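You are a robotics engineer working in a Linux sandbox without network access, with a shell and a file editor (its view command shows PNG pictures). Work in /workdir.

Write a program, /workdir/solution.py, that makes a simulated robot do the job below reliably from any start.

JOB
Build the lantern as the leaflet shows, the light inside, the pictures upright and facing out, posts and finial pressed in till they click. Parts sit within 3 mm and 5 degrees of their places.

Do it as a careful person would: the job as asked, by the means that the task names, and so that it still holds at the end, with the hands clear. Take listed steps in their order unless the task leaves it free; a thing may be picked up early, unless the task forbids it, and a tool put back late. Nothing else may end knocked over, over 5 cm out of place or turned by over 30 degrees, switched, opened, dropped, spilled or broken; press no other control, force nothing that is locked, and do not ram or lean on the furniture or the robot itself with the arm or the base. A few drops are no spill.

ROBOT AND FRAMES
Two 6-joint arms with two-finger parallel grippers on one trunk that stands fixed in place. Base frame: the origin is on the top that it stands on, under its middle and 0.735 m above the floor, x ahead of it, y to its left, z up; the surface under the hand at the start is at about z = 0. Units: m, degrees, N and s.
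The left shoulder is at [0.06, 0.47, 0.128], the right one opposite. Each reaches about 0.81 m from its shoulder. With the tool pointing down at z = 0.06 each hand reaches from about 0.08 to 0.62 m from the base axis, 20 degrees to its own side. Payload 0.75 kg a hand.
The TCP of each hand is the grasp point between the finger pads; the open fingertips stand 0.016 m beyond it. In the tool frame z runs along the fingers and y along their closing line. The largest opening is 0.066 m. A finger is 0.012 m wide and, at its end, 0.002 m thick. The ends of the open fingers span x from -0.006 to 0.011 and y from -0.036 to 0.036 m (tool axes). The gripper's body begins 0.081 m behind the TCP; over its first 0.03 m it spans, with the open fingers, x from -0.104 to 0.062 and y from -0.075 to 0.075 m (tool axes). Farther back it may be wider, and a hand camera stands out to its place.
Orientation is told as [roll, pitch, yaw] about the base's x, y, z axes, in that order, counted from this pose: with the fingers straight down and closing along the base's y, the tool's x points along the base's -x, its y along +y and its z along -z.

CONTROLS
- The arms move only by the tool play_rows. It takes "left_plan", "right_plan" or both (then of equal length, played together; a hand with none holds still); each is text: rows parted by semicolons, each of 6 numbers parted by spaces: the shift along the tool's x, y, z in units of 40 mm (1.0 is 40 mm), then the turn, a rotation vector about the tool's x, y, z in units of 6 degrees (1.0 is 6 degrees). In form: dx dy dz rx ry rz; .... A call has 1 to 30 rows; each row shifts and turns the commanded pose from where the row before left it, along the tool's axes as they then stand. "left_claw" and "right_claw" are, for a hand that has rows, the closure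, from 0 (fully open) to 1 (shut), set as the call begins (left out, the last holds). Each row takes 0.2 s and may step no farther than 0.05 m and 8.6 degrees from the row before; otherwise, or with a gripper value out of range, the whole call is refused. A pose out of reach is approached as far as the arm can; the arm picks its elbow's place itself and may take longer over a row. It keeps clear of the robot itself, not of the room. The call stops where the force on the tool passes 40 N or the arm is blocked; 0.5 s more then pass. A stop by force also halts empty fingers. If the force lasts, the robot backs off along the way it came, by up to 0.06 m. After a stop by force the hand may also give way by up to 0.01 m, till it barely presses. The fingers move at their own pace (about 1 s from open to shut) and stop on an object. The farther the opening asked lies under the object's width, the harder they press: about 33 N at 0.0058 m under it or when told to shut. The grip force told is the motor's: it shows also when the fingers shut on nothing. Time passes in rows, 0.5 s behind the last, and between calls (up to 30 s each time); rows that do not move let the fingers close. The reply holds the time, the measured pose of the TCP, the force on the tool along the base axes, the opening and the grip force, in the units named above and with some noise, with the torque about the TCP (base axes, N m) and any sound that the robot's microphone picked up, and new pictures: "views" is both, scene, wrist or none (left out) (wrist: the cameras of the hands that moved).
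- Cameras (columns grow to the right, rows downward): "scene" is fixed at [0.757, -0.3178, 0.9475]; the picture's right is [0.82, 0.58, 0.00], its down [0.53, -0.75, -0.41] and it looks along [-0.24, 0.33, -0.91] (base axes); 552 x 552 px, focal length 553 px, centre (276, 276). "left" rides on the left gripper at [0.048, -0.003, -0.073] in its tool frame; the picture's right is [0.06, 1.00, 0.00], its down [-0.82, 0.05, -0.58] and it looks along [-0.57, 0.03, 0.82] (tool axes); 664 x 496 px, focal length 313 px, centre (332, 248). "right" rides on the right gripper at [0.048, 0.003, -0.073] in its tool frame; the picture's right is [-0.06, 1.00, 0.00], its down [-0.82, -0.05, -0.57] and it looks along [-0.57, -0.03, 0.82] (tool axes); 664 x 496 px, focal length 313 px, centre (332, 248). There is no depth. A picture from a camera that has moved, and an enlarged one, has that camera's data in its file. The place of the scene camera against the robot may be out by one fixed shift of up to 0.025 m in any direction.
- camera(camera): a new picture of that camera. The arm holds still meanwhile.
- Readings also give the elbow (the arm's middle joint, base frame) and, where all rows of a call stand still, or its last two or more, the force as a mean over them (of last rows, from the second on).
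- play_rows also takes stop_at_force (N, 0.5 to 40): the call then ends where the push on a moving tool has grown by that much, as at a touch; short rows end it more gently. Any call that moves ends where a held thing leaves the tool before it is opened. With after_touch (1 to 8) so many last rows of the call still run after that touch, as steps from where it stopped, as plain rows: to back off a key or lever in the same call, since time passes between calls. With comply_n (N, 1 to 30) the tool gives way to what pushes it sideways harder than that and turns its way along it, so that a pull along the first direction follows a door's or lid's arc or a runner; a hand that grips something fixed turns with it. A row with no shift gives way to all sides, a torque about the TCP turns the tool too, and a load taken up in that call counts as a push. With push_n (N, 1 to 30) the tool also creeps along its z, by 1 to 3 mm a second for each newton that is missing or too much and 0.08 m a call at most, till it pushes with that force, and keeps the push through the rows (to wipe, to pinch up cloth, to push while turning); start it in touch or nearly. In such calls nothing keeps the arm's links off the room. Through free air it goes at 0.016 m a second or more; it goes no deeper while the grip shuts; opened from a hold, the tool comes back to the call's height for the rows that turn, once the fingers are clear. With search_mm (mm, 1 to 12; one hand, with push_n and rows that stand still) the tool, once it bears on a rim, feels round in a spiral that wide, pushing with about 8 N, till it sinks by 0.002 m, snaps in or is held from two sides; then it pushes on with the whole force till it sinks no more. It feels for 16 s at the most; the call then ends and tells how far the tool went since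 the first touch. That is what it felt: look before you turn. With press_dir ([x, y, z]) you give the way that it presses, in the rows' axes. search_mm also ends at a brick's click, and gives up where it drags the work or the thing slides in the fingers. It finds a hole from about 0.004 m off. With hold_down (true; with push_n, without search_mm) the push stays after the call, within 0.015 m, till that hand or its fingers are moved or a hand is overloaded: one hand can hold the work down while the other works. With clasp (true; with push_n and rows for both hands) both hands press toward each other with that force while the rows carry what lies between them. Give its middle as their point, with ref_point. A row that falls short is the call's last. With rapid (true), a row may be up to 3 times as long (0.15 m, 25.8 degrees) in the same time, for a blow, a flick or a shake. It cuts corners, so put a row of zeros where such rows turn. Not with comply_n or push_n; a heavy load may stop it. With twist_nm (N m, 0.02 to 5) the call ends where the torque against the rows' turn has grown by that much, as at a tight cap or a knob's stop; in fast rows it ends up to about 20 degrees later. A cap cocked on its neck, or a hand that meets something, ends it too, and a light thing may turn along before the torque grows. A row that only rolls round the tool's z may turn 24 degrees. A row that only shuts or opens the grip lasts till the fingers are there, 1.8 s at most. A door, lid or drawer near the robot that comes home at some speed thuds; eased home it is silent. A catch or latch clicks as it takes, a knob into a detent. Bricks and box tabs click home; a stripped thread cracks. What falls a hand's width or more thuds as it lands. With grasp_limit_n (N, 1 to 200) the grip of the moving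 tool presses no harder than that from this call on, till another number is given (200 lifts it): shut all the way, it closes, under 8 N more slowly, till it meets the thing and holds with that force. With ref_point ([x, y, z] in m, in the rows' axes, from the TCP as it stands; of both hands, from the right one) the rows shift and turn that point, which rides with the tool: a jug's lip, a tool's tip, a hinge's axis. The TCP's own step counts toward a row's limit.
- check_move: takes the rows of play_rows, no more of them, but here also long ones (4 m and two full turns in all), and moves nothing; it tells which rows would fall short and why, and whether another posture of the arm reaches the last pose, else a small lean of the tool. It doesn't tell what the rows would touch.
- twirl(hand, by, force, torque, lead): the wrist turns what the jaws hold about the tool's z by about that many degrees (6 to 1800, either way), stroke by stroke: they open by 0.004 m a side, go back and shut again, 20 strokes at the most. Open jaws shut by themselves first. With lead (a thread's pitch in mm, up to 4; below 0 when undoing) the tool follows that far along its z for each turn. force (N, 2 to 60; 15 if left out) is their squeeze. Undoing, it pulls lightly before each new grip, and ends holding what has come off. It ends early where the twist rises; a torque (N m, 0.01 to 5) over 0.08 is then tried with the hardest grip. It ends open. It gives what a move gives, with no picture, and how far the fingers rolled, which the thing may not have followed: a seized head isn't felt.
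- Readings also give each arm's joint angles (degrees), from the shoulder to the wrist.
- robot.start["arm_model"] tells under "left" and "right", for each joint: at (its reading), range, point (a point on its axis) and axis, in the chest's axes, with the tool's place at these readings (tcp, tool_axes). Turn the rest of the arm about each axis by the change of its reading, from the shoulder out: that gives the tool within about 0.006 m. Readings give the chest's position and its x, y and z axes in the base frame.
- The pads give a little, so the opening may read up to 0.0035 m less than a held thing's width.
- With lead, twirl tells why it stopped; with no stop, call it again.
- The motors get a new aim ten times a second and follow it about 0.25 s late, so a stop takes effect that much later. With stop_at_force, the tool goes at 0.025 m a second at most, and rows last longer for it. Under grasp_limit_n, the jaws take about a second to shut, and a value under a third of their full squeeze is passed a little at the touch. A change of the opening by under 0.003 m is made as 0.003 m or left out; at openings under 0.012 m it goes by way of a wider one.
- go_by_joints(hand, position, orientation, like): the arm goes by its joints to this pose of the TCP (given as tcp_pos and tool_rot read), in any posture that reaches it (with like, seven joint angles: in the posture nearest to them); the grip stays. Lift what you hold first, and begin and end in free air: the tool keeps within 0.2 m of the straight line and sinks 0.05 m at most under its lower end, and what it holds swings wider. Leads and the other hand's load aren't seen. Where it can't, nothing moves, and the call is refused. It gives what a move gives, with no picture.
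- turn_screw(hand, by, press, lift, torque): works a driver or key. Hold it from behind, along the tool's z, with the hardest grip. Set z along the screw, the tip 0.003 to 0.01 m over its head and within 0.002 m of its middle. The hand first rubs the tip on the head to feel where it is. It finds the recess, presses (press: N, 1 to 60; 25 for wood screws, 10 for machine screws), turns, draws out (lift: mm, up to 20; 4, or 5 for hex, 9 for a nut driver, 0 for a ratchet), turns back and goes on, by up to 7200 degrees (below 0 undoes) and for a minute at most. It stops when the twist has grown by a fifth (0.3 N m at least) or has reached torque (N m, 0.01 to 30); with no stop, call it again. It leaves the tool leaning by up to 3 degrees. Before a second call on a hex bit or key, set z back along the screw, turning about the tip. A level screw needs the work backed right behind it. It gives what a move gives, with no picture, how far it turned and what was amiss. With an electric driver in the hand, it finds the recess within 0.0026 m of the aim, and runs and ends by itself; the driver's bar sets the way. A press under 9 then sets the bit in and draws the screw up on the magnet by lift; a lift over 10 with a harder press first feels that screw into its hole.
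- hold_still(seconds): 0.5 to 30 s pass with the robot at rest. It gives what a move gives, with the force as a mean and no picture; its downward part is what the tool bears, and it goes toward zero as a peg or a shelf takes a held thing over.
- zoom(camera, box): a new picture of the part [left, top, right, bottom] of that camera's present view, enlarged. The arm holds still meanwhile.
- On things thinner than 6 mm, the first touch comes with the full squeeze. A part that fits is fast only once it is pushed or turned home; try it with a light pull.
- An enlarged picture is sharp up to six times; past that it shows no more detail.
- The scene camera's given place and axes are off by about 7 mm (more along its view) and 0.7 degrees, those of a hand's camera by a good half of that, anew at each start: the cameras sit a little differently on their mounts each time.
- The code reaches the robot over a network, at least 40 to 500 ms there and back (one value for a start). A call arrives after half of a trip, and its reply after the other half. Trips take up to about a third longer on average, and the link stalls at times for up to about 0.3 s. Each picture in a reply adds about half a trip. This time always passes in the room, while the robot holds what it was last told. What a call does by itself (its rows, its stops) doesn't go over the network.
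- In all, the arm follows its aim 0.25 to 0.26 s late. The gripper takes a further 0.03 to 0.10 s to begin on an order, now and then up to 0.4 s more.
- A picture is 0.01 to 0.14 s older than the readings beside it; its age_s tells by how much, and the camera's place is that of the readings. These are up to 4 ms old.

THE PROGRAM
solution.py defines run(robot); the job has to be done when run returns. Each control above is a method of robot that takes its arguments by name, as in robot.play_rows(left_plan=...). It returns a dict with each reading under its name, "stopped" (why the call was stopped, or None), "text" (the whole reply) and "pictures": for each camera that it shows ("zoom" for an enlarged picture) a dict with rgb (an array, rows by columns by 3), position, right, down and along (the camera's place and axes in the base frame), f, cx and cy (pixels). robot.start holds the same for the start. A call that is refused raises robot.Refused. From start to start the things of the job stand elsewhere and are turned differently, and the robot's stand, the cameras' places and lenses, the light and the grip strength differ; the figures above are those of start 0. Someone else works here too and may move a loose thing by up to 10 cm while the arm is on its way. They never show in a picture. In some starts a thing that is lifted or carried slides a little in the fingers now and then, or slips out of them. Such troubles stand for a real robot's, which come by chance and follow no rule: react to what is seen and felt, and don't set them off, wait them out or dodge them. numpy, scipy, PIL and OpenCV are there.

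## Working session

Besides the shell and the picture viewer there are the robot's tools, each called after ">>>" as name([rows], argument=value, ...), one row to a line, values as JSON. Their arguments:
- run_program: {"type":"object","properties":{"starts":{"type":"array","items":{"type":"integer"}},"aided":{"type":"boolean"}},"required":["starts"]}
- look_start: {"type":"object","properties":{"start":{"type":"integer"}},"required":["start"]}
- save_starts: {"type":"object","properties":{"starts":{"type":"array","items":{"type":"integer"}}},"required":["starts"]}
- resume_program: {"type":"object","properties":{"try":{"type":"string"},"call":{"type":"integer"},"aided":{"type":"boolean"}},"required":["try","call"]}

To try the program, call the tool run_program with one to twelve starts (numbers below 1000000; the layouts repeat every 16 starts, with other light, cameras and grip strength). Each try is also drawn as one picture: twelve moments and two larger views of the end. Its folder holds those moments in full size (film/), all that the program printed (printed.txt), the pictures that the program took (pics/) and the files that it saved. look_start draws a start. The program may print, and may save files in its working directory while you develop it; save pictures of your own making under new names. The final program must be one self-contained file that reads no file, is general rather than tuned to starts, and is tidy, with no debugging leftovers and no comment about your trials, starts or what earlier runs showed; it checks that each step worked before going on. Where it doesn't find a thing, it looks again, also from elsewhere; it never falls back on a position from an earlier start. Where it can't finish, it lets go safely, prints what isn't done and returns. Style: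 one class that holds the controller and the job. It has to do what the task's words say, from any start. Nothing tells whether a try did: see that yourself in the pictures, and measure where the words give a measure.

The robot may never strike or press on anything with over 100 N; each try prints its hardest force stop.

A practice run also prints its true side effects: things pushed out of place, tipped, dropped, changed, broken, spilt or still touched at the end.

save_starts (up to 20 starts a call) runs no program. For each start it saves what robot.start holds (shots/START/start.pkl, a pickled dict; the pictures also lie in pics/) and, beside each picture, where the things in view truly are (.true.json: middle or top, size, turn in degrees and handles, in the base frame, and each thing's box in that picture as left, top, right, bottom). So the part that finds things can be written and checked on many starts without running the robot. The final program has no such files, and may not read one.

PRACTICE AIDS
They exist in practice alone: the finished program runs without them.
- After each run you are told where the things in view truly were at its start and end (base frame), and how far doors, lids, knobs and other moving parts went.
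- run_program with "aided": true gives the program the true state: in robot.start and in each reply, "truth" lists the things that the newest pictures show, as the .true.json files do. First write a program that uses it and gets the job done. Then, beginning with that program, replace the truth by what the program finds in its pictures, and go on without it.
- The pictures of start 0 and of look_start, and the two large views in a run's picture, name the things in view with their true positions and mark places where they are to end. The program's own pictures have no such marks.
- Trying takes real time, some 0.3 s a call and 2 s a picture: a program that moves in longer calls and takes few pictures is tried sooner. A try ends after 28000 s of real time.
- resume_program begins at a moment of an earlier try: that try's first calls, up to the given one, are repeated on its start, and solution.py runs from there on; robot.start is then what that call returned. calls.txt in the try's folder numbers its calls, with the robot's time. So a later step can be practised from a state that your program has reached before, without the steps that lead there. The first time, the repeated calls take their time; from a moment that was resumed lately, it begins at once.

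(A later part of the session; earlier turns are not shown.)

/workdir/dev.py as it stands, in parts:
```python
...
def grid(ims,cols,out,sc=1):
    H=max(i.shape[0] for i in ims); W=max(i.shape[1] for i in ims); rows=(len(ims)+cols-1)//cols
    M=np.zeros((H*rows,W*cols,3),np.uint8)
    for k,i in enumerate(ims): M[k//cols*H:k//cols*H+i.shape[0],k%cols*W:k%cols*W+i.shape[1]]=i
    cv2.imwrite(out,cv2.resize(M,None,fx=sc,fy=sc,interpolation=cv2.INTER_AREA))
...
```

```bash
cd /workdir && cat src/c_parts.py src/d_vision.py src/e_arm.py
```

```text
G = dict(pitch=39.0, s_out=5.5, s_in=4.3, s_ch=1.3, b_half=52.0, b_cr=5.0, b_ch=0.8, r_out=24.8, r_in=23.0, r_ch=1.8, r_depth=10.0,
         g_half=2.0, g_depth=4.0, f_half=3.4, f_len=4.0, f_depth=4.8, p_len=78.0, pin_r=3.0, pin_cyl=5.0, pin_tip=1.5, pin_len=8.0, ten=4.0, ten_len=10.0, ten_tip=2.8, ten_ch=1.5,
         ph_half=11.0, ph_h=12.0, ph_cr=2.5, kh_x=5.0, kh_y=37.5, kh_h=14.0, fh_half=11.0, fh_h=10.0, fh_r=4.0,
         pan_w=33.5, pan_t=1.5, pan_h=79.0, roof_t=5.0, roof_h=3.6, roof_p0=31.0, roof_p1=14.0, roof_z1=23.0, neck_r=11.0, roof_top=38.0, nh_out=5.0, nh_in=3.7, roof_cr=5.0,
         puck_r=22.0, puck_h=22.0, fl_r=9.0, fl_r1=7.0, fl_z1=30.0, fl_r2=3.0, fl_z2=34.0,
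         peg_r=3.5, peg_len=10.0, peg_tip=2.4, fb_r=9.0, fb_z=10.0, fb_r2=6.5, fb_z2=13.0, fn_r=5.0, fn_z=14.0, fh_r0=7.5, fh_z0=17.5, fh_r1=7.5, fh_z1=21.0, fh_r2=5.5, fh_z2=24.5, fh_r3=2.0, fh_z3=26.0,
         t_x0=-2.0, t_x1=8.5, t_z=16.5, t_th=2.0, w_x0=-24.0, w_x1=30.0, w_z=-48.0, w_in=6.0, w_out=24.0)


G.update(b_z0=10.0,b_z1=8.0,b_top=50.1,b_cr1=4.0,b_cr=5.5,pitch=38.0,s_out=5.5,s_in=4.3,s_ch=1.3,r_out=24.0,r_in=22.5,r_ch=1.5,g_half=1.85,f_half=3.35,f_len=3.1,f_depth=4.0,p_len=80.0,pin_len=7.0,ph_half=12.0,ph_h=11.0,ph_cr=2.0,fh_half=12.0,fh_h=11.0,
  roof_t=5.3,neck_r=12.0,roof_z1=22.5,nh_out=5.3,nh_in=4.2,peg_r=3.9,peg_len=8.0,peg_tip=2.6,fb_z=11.0,fb_r2=6.5,fb_z2=14.0,fn_r=4.0,fn_z=14.2,fh_r0=6.3,fh_z0=16.5,fh_r1=7.5,fh_z1=20.5,fh_r2=5.5,fh_z2=25.2,fh_r3=0.8,fh_z3=28.0,ten_len=9.0,puck_h=22.5,fl_r1=7.7,fl_z1=28.4,fl_r2=4.5,fl_z2=32.2)
G.update(bw_x=150.,bw_y=300.,bw_z=0.6,bm_x=148.5,bm_y=298.5,s_out=5.38,s_in=4.17,s_ch=1.6,b_cr=6.,b_cr1=4.,b_top=50.,b_z0=10.01,b_z1=10.,r_ch=1.3,pan_w=33.6,roof_t=5.,roof_z1=22.,roof_cr=6.,kh_x=5.1,peg_len=9.,fb_z=10.,fb_r2=7.,fb_z2=13.,fn_z=13.2,fh_r0=6.7,fh_z0=15.6,fh_r1=7.8,fh_z1=19.6,fh_r2=6.,fh_z2=24.6,fh_z3=27.,fh_r3=1.,nh_out=5.,nh_in=4.1)
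G.update(w_z=-30.,w_x0=-17.5,w_x1=24.,w_in=4.5,w_out=18.,t_in=0.)
def base_faces(g):
    at = [np.array(s) * g['pitch'] for s in oblong(1)]
    sockets = [[ring(oblong(h), z, c) for h, z in ((g['s_out'], 0), (g['s_in'], -g['s_ch']), (g['s_in'], -11))] for c in at]
    recess = [ring(circle(r, 32), z) for r, z in ((g['r_out'], 0), (g['r_in'], -g['r_ch']), (g['r_in'], -g['r_depth']))]
    body = [ring(oblong(h, corner=c), z) for h, c, z in ((g['b_half'], g['b_cr'], -18), (g['b_half'], g['b_cr'], -g['b_z0']), (g['b_top'], g['b_cr1'], -g['b_z1']), (g['b_top'], g['b_cr1'], 0))]
    return solid(body, GREEN, sockets + [recess]) + pit(recess, GREEN) + sum((pit(s, HOLE) for s in sockets), [])


def post_faces(g):
    def section(half, depth):
        side = np.array([(8, -half), (8 - depth, -min(half, 7.9 - depth)), (8 - depth, min(half, 7.9 - depth)), (8, half), (8, 8)])
        return np.vstack([side @ turn(Z * k * np.pi / 2)[:2, :2].T for k in range(4)])
    L = g['p_len']
    body = solid([ring(section(g['g_half'], g['g_depth']), 0), ring(section(g['g_half'], g['g_depth']), L - g['f_len']), ring(section(g['f_half'], g['f_depth']), L)], GREEN)
    pin = lathe([(g['pin_r'], L), (g['pin_r'], L + g['pin_cyl']), (g['pin_tip'], L + g['pin_len'])], GREEN, 16)
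    tenon = solid([ring(oblong(h), z) for h, z in ((g['ten_tip'], -g['ten_len']), (g['ten'], g['ten_ch'] - g['ten_len']), (g['ten'], 0))], GREEN)
    return body + pin + tenon


def roof_faces(g):
    holes = [[ring(circle(g['roof_h'], 12), z, np.array(s) * g['pitch']) for z in (g['roof_t'], 0)] for s in oblong(1)]
    plate = solid([ring(oblong(52, corner=g['roof_cr']), z) for z in (0, g['roof_t'])], GREEN, holes)
    cap = solid([ring(oblong(g['roof_p0']), g['roof_t']), ring(oblong(g['roof_p1']), g['roof_z1'])], GREEN)
    bore = [ring(circle(r, 16), g['roof_top'] - d) for r, d in ((g['nh_out'], 0), (g['nh_in'], 1.3), (g['nh_in'], 11))]
    neck = lathe([(g['neck_r'], g['roof_z1']), (g['neck_r'], g['roof_top'])], GREEN, pits=[bore])
    return plate + cap + neck + pit(bore, HOLE) + sum((walls(h, HOLE) for h in holes), [])


def puck_faces(g):
    return (lathe([(g['puck_r'], 0), (g['puck_r'], g['puck_h'])], WHITE, 32)
            + lathe([(g['fl_r'], g['puck_h']), (g['fl_r1'], g['fl_z1']), (g['fl_r2'], g['fl_z2'])], GOLD, 16))


def finial_faces(g):
    return lathe([(g['peg_tip'], -g['peg_len']), (g['peg_r'], 1.5 - g['peg_len']), (g['peg_r'], 0), (g['fb_r'], 0), (g['fb_r'], g['fb_z']), (g['fb_r2'], g['fb_z2']), (g['fn_r'], g['fn_z'])]
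                 + [(g['fh_r%d' % i], g['fh_z%d' % i]) for i in range(4)], GOLD, 16)


def panel_faces(g):
    return block((-g['pan_t'], -g['pan_w'], 0), (g['pan_t'], g['pan_w'], g['pan_h']), WHITE)


def post_holder_faces(g):
    return solid([ring(oblong(g['ph_half'], corner=g['ph_cr']), z) for z in (0, g['ph_h'])], GREY)


def panel_holder_faces(g):
    return block((-g['kh_x'], -g['kh_y'], 0), (g['kh_x'], g['kh_y'], g['kh_h']), BLACK)


def finial_holder_faces(g):
    return solid([ring(oblong(g['fh_half'], corner=g['ph_cr']), z) for z in (0, g['fh_h'])], GREY)


def board_faces(g):
    wood = [ring(oblong(g['bw_x'], g['bw_y']), z) for z in (-11, -g['bw_z'])]
    return solid(wood, WOOD) + [(BOARD, [ring(oblong(g['bm_x'], g['bm_y']), 0)])]


def finger_faces(g, side):
    rings = [ring([(x1, y1), (x0, y1), (x0, y0), (x1, y0)], z) for x0, x1, y0, y1, z in
             ((g['w_x0'], g['w_x1'], g['w_in'], g['w_out'], g['w_z']), (g['t_x0'], g['t_x1'], g['t_in'], g['t_th'], g['t_z']))]
    if side < 0:
        rings = [r[::-1] * (1, -1, 1) for r in rings]
    return solid(rings, BLACK)


# ---------------------------------------------------------------- fitting models to pictures

NEAR = 0.01
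#                 green hole white grey black board wood gold other
BRIGHTNESS = np.array([3, 0, 7, 6, 1, 3, 5, 4, 3])


def hues(rgb):
    """How green, golden and wood-coloured each colour is, from 0 to 1."""
    r, g, b = rgb[..., 0], rgb[..., 1], rgb[..., 2]
    green = np.clip(((g - np.maximum(r, b)) / (g + 12) - 0.08) / 0.1, 0, 1)
    warm = (r - b) / (r + 12)
    return green, np.clip((warm - 0.5) / 0.14, 0, 1), np.clip((warm - 0.24) / 0.1, 0, 1)


def view_of(picture, camera):
    rgb = cv2.GaussianBlur(picture["rgb"].astype(np.float32), (0, 0), 0.8)
    return SimpleNamespace(camera=camera, rgb=rgb, f=picture["f"], size=rgb.shape[1::-1],
                           centre=np.array([picture["cx"], picture["cy"]]) - 0.5)


def pixels(view, local):
    return view.centre + view.f * local[..., :2] / np.maximum(local[..., 2:], NEAR / 2)


def project(view, points):
    return pixels(view, apply(inverse(world(view.camera)), points))


def frustum(view):
    """Planes (a, b, c, d) in the camera's frame that are positive inside the picture."""
    (cx, cy), (w, h), f = view.centre, view.size, view.f
    return np.array([(0, 0, 1, -NEAR), (f, 0, cx + 2, 0), (-f, 0, w + 1 - cx, 0),
                     (0, f, cy + 2, 0), (0, -f, h + 1 - cy, 0)])


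def clipped(loop, planes):
    for plane in planes:
        level = loop @ plane[:3] + plane[3]
        if len(loop) == 0 or level.min() >= 0:
            continue
        kept = []
        for i in range(len(loop)):
            if (level[i - 1] < 0) != (level[i] < 0):
                kept.append(loop[i - 1] + (loop[i] - loop[i - 1]) * level[i - 1] / (level[i - 1] - level[i]))
            if level[i] >= 0:
                kept.append(loop[i])
        loop = np.array(kept).reshape(-1, 3)
    return loop


def render(view, bodies):
    """Which face of which body each pixel shows. The last face stands for the background."""
    w, h = view.size
    nearness = np.zeros((h, w), np.float32)
    shown = np.full((h, w), -1, np.int32)
    us = ((np.arange(w) - view.centre[0]) / view.f).astype(np.float32)
    vs = ((np.arange(h) - view.centre[1]) / view.f).astype(np.float32)[:, None]
    eye, bounds = inverse(world(view.camera)), frustum(view)
    table, seen = [], []
    for number, body in enumerate(bodies):
        mesh, at = body.mesh, eye @ world(body)
        corners = apply(at, mesh.corners)
        outside = corners @ bounds[:, :3].T + bounds[:, 3] < 0
        if outside.all(axis=0).any():
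            continue
        normals = mesh.normals @ at[:3, :3].T
        offsets = (normals * apply(at, mesh.anchors)).sum(axis=1)
        seen.append((number, corners, offsets < 0))
        spots, astray = pixels(view, corners), outside.any(axis=1)
        for face in np.flatnonzero(offsets < -1e-6):
            ids = mesh.loops[face]
            if astray[ids[0]].any():
                if outside[ids[0]].all(axis=0).any():
                    continue
                loops = [pixels(view, clipped(corners[i], bounds)) for i in ids]
                loops = [loop for loop in loops if len(loop) > 2]
                if not loops:
                    continue
            else:
                loops = [spots[i] for i in ids]
            x0, y0 = np.maximum(loops[0].min(axis=0), 0).astype(int)
            x1, y1 = np.minimum(loops[0].max(axis=0) + 2, (w, h)).astype(int)
            if x1 <= x0 or y1 <= y0:
                continue
            mask = np.zeros((y1 - y0, x1 - x0), np.uint8)
            cv2.fillPoly(mask, [((loop - (x0, y0)) * 16).astype(np.int32) for loop in loops], 1, shift=4)
            plane = (normals[face] / offsets[face]).astype(np.float32)
            near = plane[0] * us[x0:x1] + plane[2] + plane[1] * vs[y0:y1]
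            near = np.minimum(near, 1 / max(corners[ids[0], 2].min(), NEAR))
            front = (mask > 0) & (near > nearness[y0:y1, x0:x1])
            nearness[y0:y1, x0:x1][front] = near[front]
            shown[y0:y1, x0:x1][front] = len(table)
            table.append((number, mesh.tones[face], *plane))
    table = np.array(table + [(-1, OTHER, 0, 0, 1e-3)])
    return SimpleNamespace(face=shown, body=table[:, 0].astype(int), tone=table[:, 1].astype(int),
                           plane=table[:, 2:], seen=seen)


def edge_samples(view, bodies, gap=7):
    """Points on the model edges that should show, with the tones on their two sides."""
    drawn, bounds, parts = render(view, bodies), frustum(view), []
    for number, corners, front in drawn.seen:
        mesh = bodies[number].mesh
        if not bodies[number].tracked:
            continue
        facing = front[mesh.pairs].sum(axis=1)
        ids = np.flatnonzero((facing == 1) | ((facing == 2) & mesh.sharp))
        a, b = corners[mesh.edges[ids, 0]], corners[mesh.edges[ids, 1]]
        la, lb = (c @ bounds[:, :3].T + bounds[:, 3] for c in (a, b))
        cut = la / np.where(la == lb, 1, la - lb)
        t0, t1 = np.where(la < 0, cut, 0).max(axis=1), np.where(lb < 0, cut, 1).min(axis=1)
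        inside = (t1 > t0) & ~((la < 0) & (lb < 0)).any(axis=1)
        ids, a, b, t0, t1 = (v[inside] for v in (ids, a, b, t0, t1))
        first, last = a + (b - a) * t0[:, None], a + (b - a) * t1[:, None]
        run = pixels(view, last) - pixels(view, first)
        length = np.linalg.norm(run, axis=1)
        count = np.where(length > 1.5, np.clip(np.round(length / gap), 1, 40), 0).astype(int)
        of = np.repeat(np.arange(len(ids)), count)
        share = (np.arange(len(of)) - np.repeat(np.cumsum(count) - count, count) + 0.5) / count[of]
        share = share * first[of, 2] / (share * first[of, 2] + (1 - share) * last[of, 2])
        parts.append((np.full(len(of), number), ids[of], t0[of] + share * (t1 - t0)[of],
                      first[of] + share[:, None] * (last - first)[of],
                      run[of][:, ::-1] * (1, -1) / length[of, None], np.minimum(length / gap, 1)[of]))
    if not parts:
        return None
    body, edge, share, local, normal, weight = (np.concatenate(v) for v in zip(*parts))
    spot = pixels(view, local)
    keep = ((spot > 4) & (spot < np.array(view.size) - 5)).all(axis=1)

    def face_at(offset):
        u, v = np.clip(np.round(spot + offset * normal), 0, np.array(view.size) - 1).astype(int).T
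        return drawn.face[v, u]

    faces = np.c_[face_at(-2), face_at(2)]
    owner, tone, planes = drawn.body[faces], drawn.tone[faces], drawn.plane[faces]
    depth = local[:, 2:] / np.maximum((planes * local[:, None]).sum(axis=2), 1e-6)
    own = owner == body[:, None]
    ahead = local[:, 2:] - depth
    keep &= own.any(axis=1) & (ahead < np.where(own, 4 * MM, 1.5 * MM)).all(axis=1)
    keep &= (own & (np.abs(ahead) < 4 * MM)).any(axis=1)
    bend = (planes[:, 0] * planes[:, 1]).sum(axis=1) / np.linalg.norm(planes, axis=2).prod(axis=1)
    alike = tone[:, 0] == tone[:, 1]
    keep &= ~alike | (bend < 0.85) | (np.abs(ahead).max(axis=1) > 5 * MM)
    keep &= ~(alike & np.isin(tone[:, 0], (HOLE, BLACK, GOLD, WOOD)))
    masked = np.array([not b.tracked and b.masks for b in bodies] + [False])
    for offset in (-7, 7):
        near = face_at(offset)
        keep &= ~(masked[drawn.body[near]] & ((drawn.plane[near] * local).sum(axis=1) > 1))
    if not keep.any():
        return None
    point = apply(world(view.camera), local)
    for number in np.unique(body):
        point[body == number] = apply(inverse(world(bodies[number])), point[body == number])
    return SimpleNamespace(view=view, bodies=bodies, body=body[keep], edge=edge[keep], share=share[keep],
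                           point=point[keep], spot=spot[keep], normal=normal[keep], tone=tone[keep],
                           weight=(weight * np.where(alike, 0.4, 1))[keep], scale=view.f / local[keep, 2])


def scan(found, reach):
    """Scores, along each sample's normal, how much the picture looks like its edge."""
    steps = np.arange(-reach - 3, reach + 4, dtype=np.float32)
    along = found.normal[:, ::-1] * (1, -1)
    colour = 0
    for side in (-1.5, 0, 1.5):
        grid = ((found.spot + side * along)[:, None] + steps[:, None] * found.normal[:, None]).astype(np.float32)
        colour = colour + cv2.remap(found.view.rgb, grid[..., 0], grid[..., 1], cv2.INTER_LINEAR,
                                    borderMode=cv2.BORDER_REPLICATE) / 3
    slope = np.linalg.norm(colour[:, 2:] - colour[:, :-2], axis=2)
    low, mid, high = slope[:, 1:-3], slope[:, 2:-2], slope[:, 3:-1]
    peak = (mid >= low) & (mid > high)
    found.offset = steps[3:-3] + np.where(peak, (high - low) / np.maximum(2 * (2 * mid - low - high), 1e-6), 0)
    green, gold, wood = hues(colour)
    light, plain = colour.mean(axis=2), (1 - green) * (1 - wood)
    dark = np.clip((75 - light) / 25, 0, 1)
    match = np.stack([np.maximum(green, np.clip((22 - light) / 10, 0, 1)), np.clip((110 - light) / 25, 0, 1),
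                      np.maximum(plain, 0.5 * (1 - green) * (1 - gold)), plain,
                      np.maximum(plain * np.clip((125 - light) / 25, 0, 1), dark * (1 - green)), plain,
                      np.maximum(wood * (1 - 0.6 * gold), 0.3 * plain), np.maximum(gold, 0.5 * wood), 1 + 0 * plain])
    rows = np.arange(len(light))
    (a, b), before, after = found.tone.T, slice(None, -6), slice(6, None)
    score = peak * mid / (mid + 0.12 * light[:, 3:-3] + 4) * (mid > 3.5)
    score = score * match[a, rows, before] * match[b, rows, after]
    for this, other, part in ((a, b, before), (b, a, after)):
        vague = (this == OTHER) & np.isin(other, (GREEN, GOLD))
        score[vague] *= 1 - 0.8 * match[other, rows, part][vague]
    rise = (BRIGHTNESS[b] - BRIGHTNESS[a]) * ((found.tone != OTHER).all(axis=1) | (found.tone == BLACK).any(axis=1))
    coloured = np.isin(found.tone, (GREEN, GOLD, WOOD)).any(axis=1) & ~(found.tone == HOLE).any(axis=1)
    wrong = (light[:, after] - light[:, before]) * rise[:, None] < 0
    score = score * np.where(wrong & ~coloured[:, None], np.where((found.tone == WHITE).any(axis=1), 0.5, 0.1)[:, None], 1)
    found.score = score.astype(np.float32)
    return found


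def linearised(found, free):
    """How far each sample has moved along its normal, and how the free frames would move it."""
    view, points = found.view, np.empty_like(found.point)
    signs = np.zeros((len(points), len(free)))
    for number in np.unique(found.body):
        body, mine = found.bodies[number], found.body == number
        points[mine] = apply(world(body), found.point[mine])
        signs[mine] = [int(rides_on(body, item)) - int(rides_on(view.camera, item)) for item in free]
    camera = world(view.camera)
    local = apply(inverse(camera), points)
    moved = ((pixels(view, local) - found.spot) * found.normal).sum(axis=1)
    pull = np.c_[found.normal, -(found.normal * local[:, :2]).sum(axis=1) / local[:, 2]]
    pull = (pull * view.f / local[:, 2:]) @ camera[:3, :3].T
    columns = []
    for k, item in enumerate(free):
        axes = np.eye(3) if item.parent is None else world(item.parent)[:3, :3]
        lever = np.cross(points - world(item)[:3, 3], pull)
        columns.append(signs[:, k:k + 1] * np.c_[pull @ axes, lever @ axes])
    return moved, np.hstack(columns)


def coarse(views, bodies, item, cov, most=90):
    """Searches the uncertain range of one frame for the pose at which most edges agree."""
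    root, dice, tables = np.linalg.cholesky(cov), np.random.default_rng(0), []
    for view in views:
        found = edge_samples(view, bodies, gap=10)
        if found is None:
            continue
        rates = linearised(found, [item])[1] @ root
        sway = np.linalg.norm(rates, axis=1)
        use = (sway > 1e-6) & ((found.tone[:, 0] != found.tone[:, 1]) | (found.tone[:, 0] == WHITE))
        if use.any():
            reach = int(np.clip(3 * np.percentile(sway[use], 90), 8, most))
            score = np.pad(scan(found, reach).score[use], ((0, 0), (most - reach + 12,) * 2))
            tables.append((rates[use], score * found.weight[use, None], np.maximum(found.scale[use] * MM / 4, 1)))
    if not tables:
        return
    rates, score, coarseness = (np.concatenate(v) for v in zip(*tables))
    pick = dice.permutation(len(rates))[:500]
    rates, score = rates[pick].astype(np.float32), score[pick]
    sway, rows = np.sqrt((rates ** 2).sum(axis=1).mean()), np.arange(len(pick))[:, None]
    best, size, count = np.zeros((1, 6)), 1.3, 4000
    while True:
        blur = max(1.5, 0.22 * sway * size)
        soft = np.zeros_like(score)
        for width, share in ((blur * 1.6, 0.35), (blur, 0.35), (blur * 0.5, 0.3)):
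            soft += share * ndimage.maximum_filter1d(score, 2 * int(width) + 1, axis=1)
        tries = np.vstack([best, best[dice.integers(len(best), size=count)] + size * dice.normal(size=(count, 6))])
        columns = np.clip(rates @ tries.T.astype(np.float32) + most + 12.5, 0, score.shape[1] - 1).astype(np.int16)
        merit = soft[rows, columns].sum(axis=0)
        merit = merit / max(merit.max(), 1e-6) - 0.003 * (tries ** 2).sum(axis=1)
        best = tries[np.argsort(-merit)[:25]]
        if blur <= 1.5:
            break
        size, count = size * 0.5, 2000
    item.at = nudged(item.at, root @ best[0])


def fit(views, bodies, priors, reaches=(12, 6)):
    """Moves the frames in priors, a list of (frame, expected pose, covariance), onto the pictures."""
    free = [item for item, _, _ in priors]
    stiff = np.zeros((6 * len(free),) * 2)
    for k, (_, _, cov) in enumerate(priors):
        stiff[6 * k:6 * k + 6, 6 * k:6 * k + 6] = np.linalg.inv(cov)
    normal, scans = stiff, []
    for reach in reaches:
        scans = [scan(s, reach + 2) for s in (edge_samples(view, bodies) for view in views) if s is not None]
        for width in np.geomspace(reach / 2, max(1.0, reach / 6), 6):
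            normal = stiff.copy()
            pull = stiff @ np.concatenate([step_between(item.at, mean) for item, mean, _ in priors])
            for found in scans:
                moved, rates = linearised(found, free)
                slack = np.hypot(width, 0.15 * MM * found.scale)
                miss = found.offset - moved[:, None]
                merit = found.score / (1 + (miss / slack[:, None]) ** 2) ** 2
                rows, best = np.arange(len(miss)), merit.argmax(axis=1)
                found.miss, found.merit = miss[rows, best], merit[rows, best]
                found.hit = (found.score[rows, best] > 0.12) & (np.abs(found.miss) < np.hypot(1.6, 0.45 * MM * found.scale))
                weight = found.weight * found.merit / (1 + (0.3 * MM * found.scale) ** 2)
                normal += rates.T @ (rates * weight[:, None])
                pull += rates.T @ (weight * found.miss)
            for item, step in zip(free, np.linalg.solve(normal, pull).reshape(-1, 6)):
                item.at = nudged(item.at, step)
    return SimpleNamespace(scans=scans, free=free, cov=np.linalg.inv(normal))


def support(result, wanted, view=None):
    """The share of the wanted bodies' outline that the pictures bear out, and its length."""
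    hits = total = 0.0
    for found in result.scans:
        if view is None or found.view is view:
            mine = np.array([any(b is w for w in wanted) for b in found.bodies])[found.body]
            mine &= found.tone[:, 0] != found.tone[:, 1]
            hits += found.weight[mine & found.hit].sum()
            total += found.weight[mine].sum()
    return hits / max(total, 1e-6), total


# ---------------------------------------------------------------- the arm

UPPER, CRANK, FORE, HAND = np.hypot(0.3, 0.06), np.arctan2(0.06, 0.3), 0.3, 0.2
LOWEST = np.array([-100, -60, 24, -140, 14, -168]) * DEG
HIGHEST = np.array([100, 67, 150, 140, 121, 168]) * DEG
LEVER = np.array([0.6, 0.6, 0.45, 0.22, 0.22, 0.1])


def about_z(a):
    c, s = np.cos(a), np.sin(a)
    return np.array([[c, -s, 0], [s, c, 0], [0, 0, 1]])


def about_y(a):
    c, s = np.cos(a), np.sin(a)
    return np.array([[c, 0, s], [0, 1, 0], [-s, 0, c]])


def chain(shoulder, q):
    """The tool's pose, and a point and the direction of each joint's axis."""
    swing = about_z(q[0])
    fore = swing @ about_y(q[1] + q[2])
    elbow = shoulder + UPPER * swing @ about_y(q[1] + CRANK)[:, 2]
    wrist = elbow + FORE * fore[:, 2]
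    rolled = fore @ about_z(q[3])
    rot = rolled @ about_y(q[4]) @ about_z(q[5])
    points = np.array([shoulder, shoulder, elbow, wrist, wrist, wrist])
    axes = np.array([Z, swing[:, 1], swing[:, 1], fore[:, 2], rolled[:, 1], rot[:, 2]])
    return pose(wrist + HAND * rot[:, 2], rot), points, axes


def jacobian(shoulder, q):
    tool, points, axes = chain(shoulder, q)
    return np.c_[np.cross(axes, tool[:3, 3] - points), axes].T


def joints_for(shoulder, tool, near=None):
    """Joint angles for a tool pose, elbow up; beyond reach the arm is simply stretched."""
    wrist = tool[:3, 3] - HAND * tool[:3, 2] - shoulder
    bend = np.arccos(np.clip((wrist @ wrist - UPPER ** 2 - FORE ** 2) / (2 * UPPER * FORE), -1, 1))
    lean = np.arctan2(np.hypot(*wrist[:2]), wrist[2]) - np.arctan2(FORE * np.sin(bend), UPPER + FORE * np.cos(bend))
    swing = np.arctan2(wrist[1], wrist[0])
    m = (about_z(swing) @ about_y(lean + bend)).T @ tool[:3, :3]
    q = np.array([swing, lean - CRANK, bend + CRANK, np.arctan2(m[1, 2], m[0, 2]),
                  np.arccos(np.clip(m[2, 2], -1, 1)), np.arctan2(m[2, 1], -m[2, 0])])
    return q if near is None else near + (q - near + np.pi) % (2 * np.pi) - np.pi


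def in_range(q, margin=0.0):
    return bool((q > LOWEST + margin).all() and (q < HIGHEST - margin).all())


def weight_levers(shoulder, q):
    """The moment of the arm's own weight about each joint, in N m."""
    tool, points, axes = chain(shoulder, q)
    places = np.array([(points[1] + points[2]) / 2, (points[2] + points[3]) / 2,
                       apply(tool, (-0.01, 0, -0.12))])
    loads = np.array([0.85, 0.75, 0.8])[:, None] * -9.8 * Z
    first = (0, 0, 1, 2, 2, 2)
    return np.array([axes[j] @ np.cross(places[first[j]:] - points[j], loads[first[j]:]).sum(axis=0)
                     for j in range(6)])


def row_text(poses):
    rows = []
    for a, b in zip(poses, poses[1:]):
        step = inverse(a) @ b
        rows.append(" ".join("%.5f" % v for v in np.r_[step[:3, 3] / 0.04, turn_vector(step[:3, :3]) / (6 * DEG)]))
    return ";".join(rows)
```

```bash
cd /workdir && cat exp_head.py dev.py && cat solution.py | tail -60 && ls runs shots/0 shots/0/pics && cat shots/0/pics/*scene.true.json | head -c 5000
```

```text
import numpy as np, pickle
from scipy.spatial.transform import Rotation as Rot
R0=np.diag([-1.,1,-1])
def R_of(rpy): return Rot.from_euler('xyz',rpy,degrees=True).as_matrix()@R0
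def proj(p,X):
    d=np.array(X)-p['position']; z=d@p['along']
    return p['cx']+p['f']*(d@p['right'])/z, p['cy']+p['f']*(d@p['down'])/z, p['f']/z
class XX:
    def __init__(s,robot):
        s.robot=robot; s.st=dict(robot.start); s.log=[]; s.cmd={h:s.pose(h) for h in('left','right')}; s.pics=dict(robot.start['pictures'])
    def call(s,n,**k):
        r=getattr(s.robot,n)(**k); s.st.update({a:b for a,b in r.items() if a!='pictures'}); s.pics.update(r.get('pictures',{}))
        s.log.append((n,k,{a:b for a,b in s.st.items() if a not in('pictures','arm_model')},dict(s.cmd),r.get('pictures')))
        if 'reach' in r['text'] or r['stopped']: print(len(s.log),r['stopped'],[l for l in r['text'].split('\n') if 'reach' in l])
        return r
    def pose(s,h): return np.array(s.st[h+'_tcp_pos']),R_of(s.st[h+'_tool_rot'])
    def goto(s,h,p1,R1,still=0,step=0.03,**k):
        if np.shape(R1)==(3,): R1=R_of(R1)
        p,R=s.cmd[h]; dp=np.array(p1)-p; rv=Rot.from_matrix(R.T@R1).as_rotvec()
        n=int(max(1,np.ceil(np.linalg.norm(dp)/step),np.ceil(np.degrees(np.linalg.norm(rv))/7)))
        rows=[]
        for i in range(n):
            Ri=R@Rot.from_rotvec(rv*i/n).as_matrix()
            rows.append(' '.join('%.5f'%x for x in np.r_[Ri.T@dp/n/0.04,np.degrees(rv)/n/6]))
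        rows+=['0 0 0 0 0 0']*still
        s.cmd[h]=(np.array(p1,float),R1)
        return s.call('play_rows',**{h+'_plan':';'.join(rows)},**k)
    def rel(s,h,d,**k): return s.goto(h,s.cmd[h][0]+d,s.cmd[h][1],**k)
    def zoomat(s,cam,P,half):
        p=s.pics[cam]; u,v,sc=proj(p,P); H,W=p['rgb'].shape[:2]; a=max(half*sc,H/12); b=a*W/H
        u=np.clip(u,b,W-b); v=np.clip(v,a,H-a)
        return s.call('zoom',camera=cam,box=[int(u-b),int(v-a),int(u+b),int(v+a)])
    def save(s): pickle.dump(s.log,open('log.pkl','wb'))
import numpy as np, cv2
def overlay(res, k=0, scale=1):
    f=res.scans[k]; im=np.clip(f.view.rgb,0,255).astype(np.uint8)[...,::-1].copy()
    im=cv2.resize(im,None,fx=scale,fy=scale,interpolation=cv2.INTER_CUBIC)
    pts=np.empty_like(f.point)
    for n in np.unique(f.body): pts[f.body==n]=apply(world(f.bodies[n]),f.point[f.body==n])
    sp=project(f.view,pts)
    for s,h,t in zip(sp,f.hit,f.tone):
        cv2.circle(im,tuple((((s+.5)*scale-.5)*16).astype(int).tolist()),18,(255,255,0) if h else ((0,0,255) if t[0]!=t[1] else (255,0,255)),-1,cv2.LINE_AA,4)
    return im
def grid(ims,cols,out,sc=1):
    H=max(i.shape[0] for i in ims); W=max(i.shape[1] for i in ims); rows=(len(ims)+cols-1)//cols
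    M=np.zeros((H*rows,W*cols,3),np.uint8)
    for k,i in enumerate(ims): M[k//cols*H:k//cols*H+i.shape[0],k%cols*W:k%cols*W+i.shape[1]]=i
    cv2.imwrite(out,cv2.resize(M,None,fx=sc,fy=sc,interpolation=cv2.INTER_AREA))
def campose(p): 
    R=np.c_[p['right'],p['down'],p['along']]; u,_,vt=np.linalg.svd(R); return pose(p['position'],u@vt)
np.set_printoptions(precision=2,suppress=True,linewidth=170)
    def pose(s,h): return np.array(s.st[h+'_tcp_pos']),R_of(s.st[h+'_tool_rot'])
    def goto(s,h,p1,R1,still=0,step=0.03,**k):
        if np.shape(R1)==(3,): R1=R_of(R1)
        p,R=s.cmd[h]; dp=np.array(p1)-p; rv=Rot.from_matrix(R.T@R1).as_rotvec()
        n=int(max(1,np.ceil(np.linalg.norm(dp)/step),np.ceil(np.degrees(np.linalg.norm(rv))/7)))
        rows=[]
        for i in range(n):
            Ri=R@Rot.from_rotvec(rv*i/n).as_matrix()
            rows.append(' '.join('%.5f'%x for x in np.r_[Ri.T@dp/n/0.04,np.degrees(rv)/n/6]))
        rows+=['0 0 0 0 0 0']*still
        s.cmd[h]=(np.array(p1,float),R1)
        return s.call('play_rows',**{h+'_plan':';'.join(rows)},**k)
    def rel(s,h,d,**k): return s.goto(h,s.cmd[h][0]+d,s.cmd[h][1],**k)
    def zoomat(s,cam,P,half):
        p=s.pics[cam]; u,v,sc=proj(p,P); H,W=p['rgb'].shape[:2]; a=max(half*sc,H/12); b=a*W/H
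        u=np.clip(u,b,W-b); v=np.clip(v,a,H-a)
        return s.call('zoom',camera=cam,box=[int(u-b),int(v-a),int(u+b),int(v+a)])
    def save(s): pickle.dump(s.log,open('log.pkl','wb'))
SH={'left':np.array([0.06,0.47,0.1281]),'right':np.array([0.06,-0.47,0.1281])}
def run(robot):
    x=XX(robot); y0=-0.07; dice=np.random.default_rng(1)
    Q={h:joints_for(SH[h],pose(*x.cmd[h])) for h in HANDS}
    def play(h,qs,tag='',**k):
        ps=[chain(SH[h],q)[0] for q in [Q[h]]+list(qs)]; Q[h]=qs[-1]; x.cmd[h]=(ps[-1][:3,3],ps[-1][:3,:3])
        r=x.call('play_rows',**{h+'_plan':row_text(ps)},**k); x.log[-1][1]['tag']=(tag,h,Q[h]); return r
    def go(h,T,tag='',**k):
        q=joints_for(SH[h],T) if np.ndim(T)==2 else T
        n=int(np.ceil(max((abs(q-Q[h])*LEVER).sum()/0.04,abs(q-Q[h]).sum()/(8*DEG),1)))
        qs=[Q[h]+(q-Q[h])*(i+1)/n for i in range(n)]
        while len(qs)>30: play(h,qs[:30]); qs=qs[30:]
        return play(h,qs,tag,**k)
    W=np.array([.45,.6,-.6,.9,.3,.6])*DEG
    def dither(h,amps,tag,**k):
        q=Q[h]; return play(h,[q+a*W for a in amps]+[q],tag,**k)
    pats={'A':[(-1)**i*a for i,a in enumerate(np.linspace(2.4,.6,12))],
          'B':[s*a for i,a in enumerate(np.linspace(1.8,.6,7)) for s in [(-1)**i]*2],
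          'C':[(-1)**i*a for i,a in enumerate(np.linspace(2,.8,6))]}
    go('left',pose((.35,.35,.25),DOWN))
    h='right'
    go(h,pose((.38,-.4,.24),DOWN))
    for T in (pose((.46,-.1,.15),R_of([0,-30,0])),pose((.5,-.07,.18),R_of([35,0,0])@about_z(-90*DEG)),pose((.38,-.25,.2),DOWN)):
        q=joints_for(SH[h],T); print(q/DEG); go(h,q)
        for s in (1,-1,1,-1):
            go(h,q-s*2.5*DEG*np.array([1,1,-1,1,1,1])); go(h,q,'edge%d'%s,**({'views':'wrist'} if T[0,3]==.46 else {}))
        for name,amps in pats.items():
            for i in range(5):
                go(h,q+dice.choice([-1,1],6)*1.5*DEG*np.array([1,.7,.7,1,1,1])); go(h,q); dither(h,amps,name,**({'views':'wrist'} if T[0,3]==.46 and name=='B' else {}))
    # fingers
    go('right',pose((.42,-.06,.2),R_of([30,0,0])@about_z(-90*DEG)))
    for claw in (0,.4,.7,1):
        play('right',[Q['right']]*10,'claw',right_claw=claw,views='wrist')
    tip=np.array([.42,-.06,.19])
    def look(eye,target):
        a=unit(np.array(target,float)-eye); y=unit(np.cross([0,0,1.],a)); R=np.c_[np.cross(y,a),y,a]@about_y(15*DEG)
        return pose(np.array(eye)-R@[0.048,0,-0.073],R)
    play('right',[Q['right']]*10,'claw',right_claw=.6)
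    go('left',look((.42,.16,.26),tip)); 
    for yaw in (-90,-45,0):
        go('right',pose((.42,-.06,.2),R_of([30,0,0])@about_z(yaw*DEG))); play('left',[Q['left']]*2,'obs',views='wrist'); x.zoomat('left',tip+[0,-.015,.02],.06)
    x.save()
runs:
002_start1
003_start2
003_start3
004_start3
005_start3
006_start3
007_start2
008_start2
009_start2
010_start2

shots/0:
pics
start.pkl

shots/0/pics:
000_left.json
000_left.png
000_left.true.json
000_right.json
000_right.png
000_right.true.json
000_scene.json
000_scene.png
000_scene.true.json
{"time_s": 0.0, "things": [{"name": "light puck", "centre": [0.58, -0.067, 0.028], "size": [0.044, 0.044, 0.034], "yaw": 23.0, "tilt": 0, "foot_top_z": [0.011, 0.045], "box": [271, 315, 296, 343]}, {"name": "picture panel", "centre": [0.557, 0.058, 0.051], "size": [0.067, 0.003, 0.079], "yaw": 90.0, "tilt": 3, "foot_top_z": [0.011, 0.09], "box": [301, 238, 328, 282]}, {"name": "picture panel", "centre": [0.557, 0.16, 0.051], "size": [0.067, 0.003, 0.079], "yaw": 90.0, "tilt": 3, "foot_top_z": [0.011, 0.09], "box": [332, 197, 360, 241]}, {"name": "picture panel", "centre": [0.472, 0.058, 0.051], "size": [0.067, 0.003, 0.079], "yaw": 90.0, "tilt": 3, "foot_top_z": [0.011, 0.09], "box": [263, 213, 288, 257]}, {"name": "picture panel", "centre": [0.472, 0.16, 0.051], "size": [0.067, 0.003, 0.079], "yaw": 90.0, "tilt": 3, "foot_top_z": [0.011, 0.09], "box": [295, 174, 320, 218]}, {"name": "lantern roof", "centre": [0.389, -0.36, 0.03], "size": [0.104, 0.104, 0.038], "yaw": -33.0, "tilt": 0, "foot_top_z": [0.011, 0.049], "box": [48, 365, 125, 445]}, {"name": "corner post", "centre": [0.555, -0.195, 0.061], "size": [0.016, 0.016, 0.096], "yaw": 90.0, "tilt": 0, "foot_top_z": [0.013, 0.109], "box": [215, 362, 233, 387]}, {"name": "corner post", "centre":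 [0.555, -0.265, 0.061], "size": [0.016, 0.016, 0.096], "yaw": 90.0, "tilt": 0, "foot_top_z": [0.013, 0.109], "box": [186, 399, 207, 422]}, {"name": "corner post", "centre": [0.477, -0.195, 0.061], "size": [0.016, 0.016, 0.096], "yaw": 90.0, "tilt": 0, "foot_top_z": [0.013, 0.109], "box": [176, 333, 197, 360]}, {"name": "corner post", "centre": [0.477, -0.265, 0.061], "size": [0.016, 0.016, 0.096], "yaw": 90.0, "tilt": 0, "foot_top_z": [0.013, 0.109], "box": [147, 369, 170, 394]}, {"name": "finial", "centre": [0.479, 0.244, 0.012], "size": [0.018, 0.018, 0.036], "yaw": 75.0, "tilt": 68, "foot_top_z": [-0.006, 0.029], "box": [328, 174, 338, 187]}, {"name": "leaflet", "centre": [0.2, -0.1, 0.133], "size": [0.41, 0.193, 0.265], "yaw": 90.0, "tilt": 0, "foot_top_z": [0.0, 0.265], "box": [0, 48, 216, 347]}, {"name": "lantern base", "centre": [0.47, -0.07, 0.02], "size": [0.104, 0.104, 0.018], "yaw": 90.0, "tilt": 0, "foot_top_z": [0.011, 0.029], "box": [192, 260, 272, 336]}, {"name": "lantern kit board", "centre": [0.47, -0.07, 0.013], "size": [0.6, 0.3, 0.025], "yaw": 90.0, "tilt": 0, "foot_top_z": [0.0, 0.025], "box": [55, 148, 390, 497]}]}
```

```bash
cd /workdir && ls start0/pics runs/010_start2 runs/010_start2/film | head -40; cat mont.py; cat t4.py; cat ba.py geofit.py; python3 mont.py v/s0.png 3 1 start0/pics/000_scene.png start0/pics/000_left.png start0/pics/000_right.png
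```

```text
runs/010_start2:
calls.txt
film
film.png
log.pkl
pics
printed.txt
solution.py

runs/010_start2/film:
00_0s.png
01_21s.png
02_43s.png
03_61s.png
04_85s.png
05_103s.png
06_136s.png
07_161s.png
08_205s.png
09_241s.png
10_301s.png
11_339s.png

start0/pics:
000_left.json
000_left.png
000_right.json
000_right.png
000_scene.json
000_scene.png
import sys, numpy as np, cv2
# usage: mont.py out cols scale files...
out,cols,sc=sys.argv[1],int(sys.argv[2]),float(sys.argv[3])
ims=[]
for f in sys.argv[4:]:
    im=cv2.imread(f); im=cv2.resize(im,None,fx=sc,fy=sc,interpolation=cv2.INTER_AREA if sc<1 else cv2.INTER_CUBIC)
    cv2.putText(im,f.split('/')[-1][:-4],(3,14),0,0.45,(0,255,255),1); ims.append(im)
H=max(i.shape[0] for i in ims); W=max(i.shape[1] for i in ims)
rows=(len(ims)+cols-1)//cols
M=np.zeros((H*rows,W*cols,3),np.uint8)
for k,i in enumerate(ims): M[k//cols*H:k//cols*H+i.shape[0],k%cols*W:k%cols*W+i.shape[1]]=i
cv2.imwrite(out,M)
exec(open('geofit.py').read()); exec(open('src/e_arm.py').read())
G.update(bw_x=149.8,bw_y=299.5,bw_z=3.5,bm_x=146.5,bm_y=297.); M.update(meshes(G))
for b in B: b.mesh=M[b.name]
B=[b for b in B if b.name not in('puck','finial')]
SH={'left':np.array([0.06,0.47,0.1281]),'right':np.array([0.06,-0.47,0.1281])}
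def Tof(st,c): return pose(st[c+'_tcp_pos'],Rotation.from_euler('xyz',st[c+'_tool_rot'],degrees=True).as_matrix()@DOWN)
L=pickle.load(open('runs/010_start2/log.pkl','rb'))
acc={}
for n,k,st,cmd,pics in L:
    if 'tag' not in k: continue
    tag,h,q=k['tag']
    if tag in('','claw','obs'):
        if tag: print(tag,st['right_finger_gap'],end='; ')
        continue
    T=Tof(st,h); e=(joints_for(SH[h],T)-q)/DEG
    acc.setdefault((tuple(np.round(q/DEG).tolist()),tag),[]).append(np.r_[e,(T[:3,3]-cmd[h][0])/MM])
    if pics:
        p=pics[h]; tool=node('t',T.copy()); cam=node('c',inverse(T)@campose(p),parent=tool); v=view_of(p,cam); cov=spread(8,3)
        F=[body('fl',pose((0,.033,0)),parent=tool,tracked=False),body('fr',pose((0,-.033,0)),parent=tool,tracked=False)]
        coarse([v],B+F,tool,cov); r=fit([v],B+F,[(tool,T,cov)]); d=step_between(T,tool.at)
        print(tag,'true-read',d[:3]/MM,d[3:]/DEG,np.linalg.solve(jacobian(SH[h],q),d)/DEG)
print()
for (q,tag),v in acc.items():
    v=np.array(v)
    if tag=='edge1': print(q,weight_levers(SH['right'],np.array(q)*DEG))
    print('  ',tag,v.mean(0),v.std(0))
def bundle(groups,B,priors,keys,reaches,sig=1.5,extra=None):
    g0=dict(G); free=[p[0] for p in priors]; n=6*len(free); m=len(keys)
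    stiff=np.zeros((n+m,n+m))
    for k,(_,_,c) in enumerate(priors): stiff[6*k:6*k+6,6*k:6*k+6]=np.linalg.inv(c)
    stiff[n:,n:]=np.eye(m)/sig**2
    allb=B+[f for g in groups for f in g[2]]
    for reach in reaches:
        M.update(meshes(G))
        for b in allb: b.mesh=M[b.name]
        D={k:np.zeros(M[k].corners.shape+(m,)) for k in M}
        for j,key in enumerate(keys):
            g=dict(G); g[key]+=0.013
            for k,mk in makers.items():
                f1=mk(g); f0=mk(G)
                if all(np.allclose(a,b) for x,y in zip(f0,f1) for a,b in zip(x[1],y[1])): continue
                for fi,(x,y) in enumerate(zip(f0,f1)):
                    for li,(a,b) in enumerate(zip(x[1],y[1])): D[k][M[k].loops[fi][li],:,j]=(b-a)/0.013*MM
        scans=[]
        for cam,views,F,info in groups:
            for v in views:
                s=edge_samples(v,B+F,gap=5)
                if s is None: continue
                s=scan(s,int(reach*max(1,np.median(s.scale)*MM/2.5))+2); s.dP=np.zeros((len(s.body),3,m))
                for nb in np.unique(s.body):
                    b=s.bodies[nb]; i=s.body==nb; e=b.mesh.edges[s.edge[i]]; t=s.share[i][:,None,None]
                    s.dP[i]=D[b.name][e[:,0]]*(1-t)+D[b.name][e[:,1]]*t
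                scans.append(s)
        for width in np.geomspace(reach/2,max(1,reach/5),4):
            N=stiff.copy(); pull=stiff@np.r_[np.concatenate([step_between(i.at,mean) for i,mean,_ in priors]),[g0[k]-G[k] for k in keys]]
            for s in scans:
                moved,rates=linearised(s,free); Jg=np.zeros((len(moved),m))
                for nb in np.unique(s.body):
                    b=s.bodies[nb]; i=s.body==nb
                    A=inverse(world(s.view.camera))@world(b); loc=apply(A,s.point[i])
                    p=np.c_[s.normal[i],-(s.normal[i]*loc[:,:2]).sum(1)/loc[:,2]]*s.view.f/loc[:,2:]
                    Jg[i]=np.einsum('nk,nkm->nm',p@A[:3,:3],s.dP[i])
                J=np.c_[rates,Jg]; slack=width*np.maximum(1,s.scale*MM/2.5)
                miss=s.offset-moved[:,None]; merit=s.score/(1+(miss/slack[:,None])**2)**2
                rows,best=np.arange(len(miss)),merit.argmax(1); s.miss=miss[rows,best]
                s.hit=(s.score[rows,best]>.12)&(abs(s.miss)<np.hypot(1.0,.2*MM*s.scale))
                w=s.weight*merit[rows,best]/(1+(.15*MM*s.scale)**2)
                N+=J.T@(J*w[:,None]); pull+=J.T@(w*s.miss)
            d=np.linalg.solve(N,pull)
            for it,st in zip(free,d[:n].reshape(-1,6)): it.at=nudged(it.at,st)
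            for k,x in zip(keys,d[n:]): G[k]+=x
            for s in scans: s.point+=s.dP@d[n:]
    sd=np.sqrt(np.diag(np.linalg.inv(N)))[n:]
    print(' '.join('%s=%.2f(%.2f)'%(k,G[k],s) for k,s in zip(keys,sd)))
    return SimpleNamespace(scans=scans)
import pickle,sys,time,json
for f in ['src/a_head.py','src/b_mesh.py','src/c_parts.py','src/d_vision.py','dev.py']: exec(open(f).read())
L=pickle.load(open('runs/008_start2/log.pkl','rb'))
S0=pickle.load(open('shots/2/start.pkl','rb'))
y0=-0.07
makers=dict(base=base_faces,post=post_faces,roof=roof_faces,puck=puck_faces,finial=finial_faces,panel=panel_faces,ph=post_holder_faces,kh=panel_holder_faces,fh=finial_holder_faces,board=board_faces,fl=lambda g:finger_faces(g,1),fr=lambda g:finger_faces(g,-1))
def meshes(g): return {k:mesh_of(m(g)) for k,m in makers.items()}
M=meshes(G)
def body(kind,at,**k): return node(kind,at,M[kind],tracked=k.pop('tracked',True),masks=True,**k)
B=[body('board',pose((.47,y0,.011))),body('base',pose((.47,y0,.029)))]
for x in(.477,.555):
    for y in (-.125,-.195): B+=[body('post',pose((x,y0+y,.022))),body('ph',pose((x,y0+y,.011)))]
for x in(.47,.555):
    for y in (.128,.23): B+=[body('panel',pose((x,y0+y,.011),turn(Y*3*DEG))),body('kh',pose((x,y0+y,.011)))]
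B.append(body('fh',pose((.374,y0+.13,.011))))
B.append(body('roof',pose((.38,-.265,.011))))
B.append(body('puck',pose((.638,-.032,.023),turn(Y*19*DEG))@pose((0,0,-.017))))
B.append(body('finial',pose((.337,.089,.02),turn(Z*(-74+90)*DEG)@turn(Y*90*DEG))@pose((0,0,-.010))))
groups=[]  # (camera node, views, fingers)
scene=node('scene',campose(S0['pictures']['scene']))
groups.append([scene,[view_of(S0['pictures']['scene'],scene)],[],None])
for n,k,st,cmd,pics in L:
    for c,p in (pics or {}).items():
        if c=='zoom':
            g=groups[0] if k['camera']=='scene' else groups[-1]; g[1].append(view_of(p,g[0]))
        else:
            cam=node(c,campose(p)); T=pose(st[c+'_tcp_pos'],Rotation.from_euler('xyz',st[c+'_tool_rot'],degrees=True).as_matrix()@DOWN)
            tool=node('tool',inverse(cam.at)@T,parent=cam); gap=st[c+'_finger_gap']
            groups.append([cam,[view_of(p,cam)],[body('fl',pose((0,gap/2,0)),parent=tool,tracked=False),body('fr',pose((0,-gap/2,0)),parent=tool,tracked=False)],(c,st,cam.at.copy())])
```

View /workdir/v/s0.png

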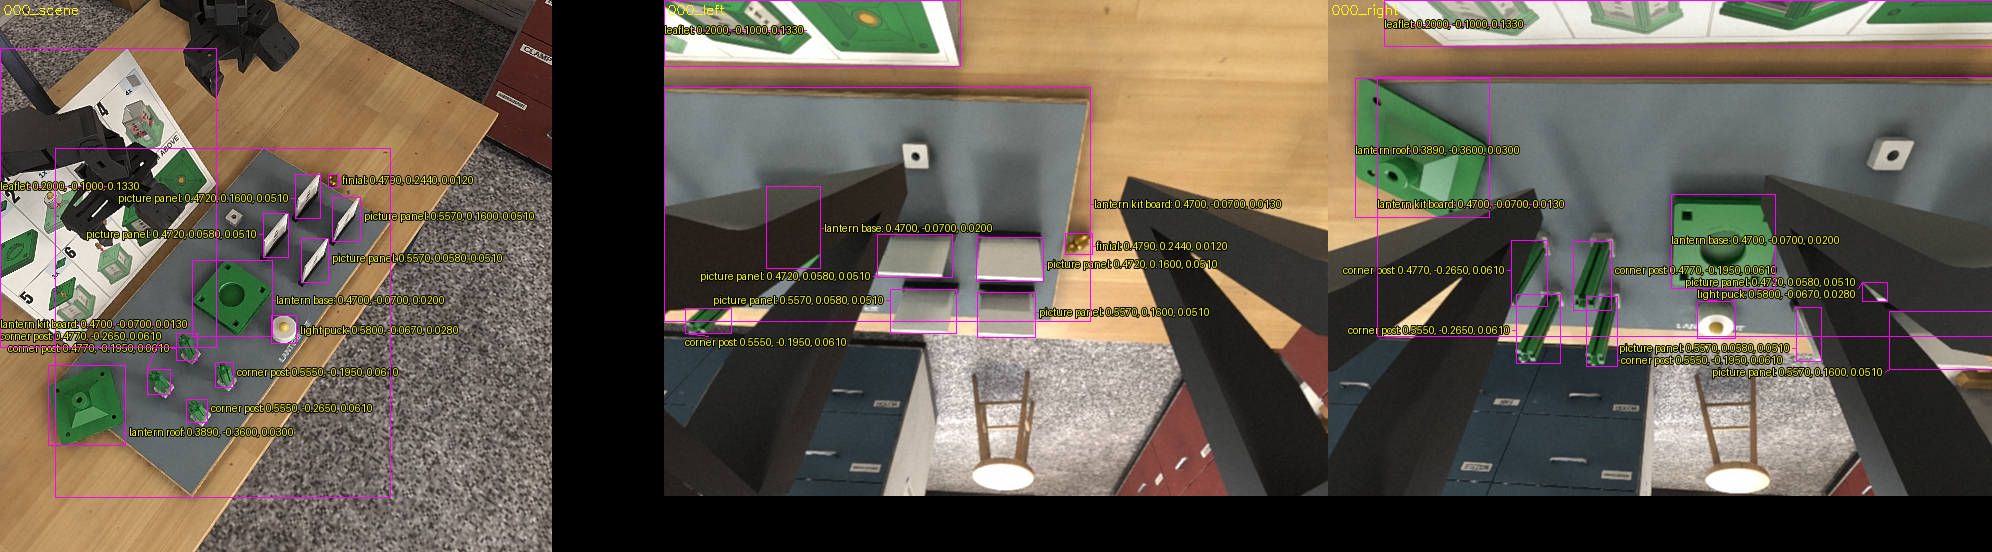

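```bash
cd /workdir && cat > t5.py <<'E'
import pickle,cv2,numpy as np
exec(open('dev.py').read())
L=pickle.load(open('runs/010_start2/log.pkl','rb'))
ims=[]
for n,k,st,cmd,pics in L[-14:]:
    if pics:
        for c,p in pics.items():
            print(n,k.get('tag',[0])[0],c,st['right_finger_gap'],p['rgb'].shape)
            ims.append((255*(p['rgb'][...,::-1]/255.)**0.6).astype(np.uint8))
grid(ims,3,'v/f.png',1)
E
python3 t5.py
```

```text
play_rows claw right 0.04 (496, 664, 3)
play_rows claw right 0.02 (496, 664, 3)
play_rows claw right 0.0 (496, 664, 3)
play_rows obs left 0.0259 (496, 664, 3)
zoom 0 zoom 0.0259 (496, 664, 3)
play_rows obs left 0.0259 (496, 664, 3)
zoom 0 zoom 0.0259 (496, 664, 3)
play_rows obs left 0.0259 (496, 664, 3)
zoom 0 zoom 0.0259 (496, 664, 3)
```

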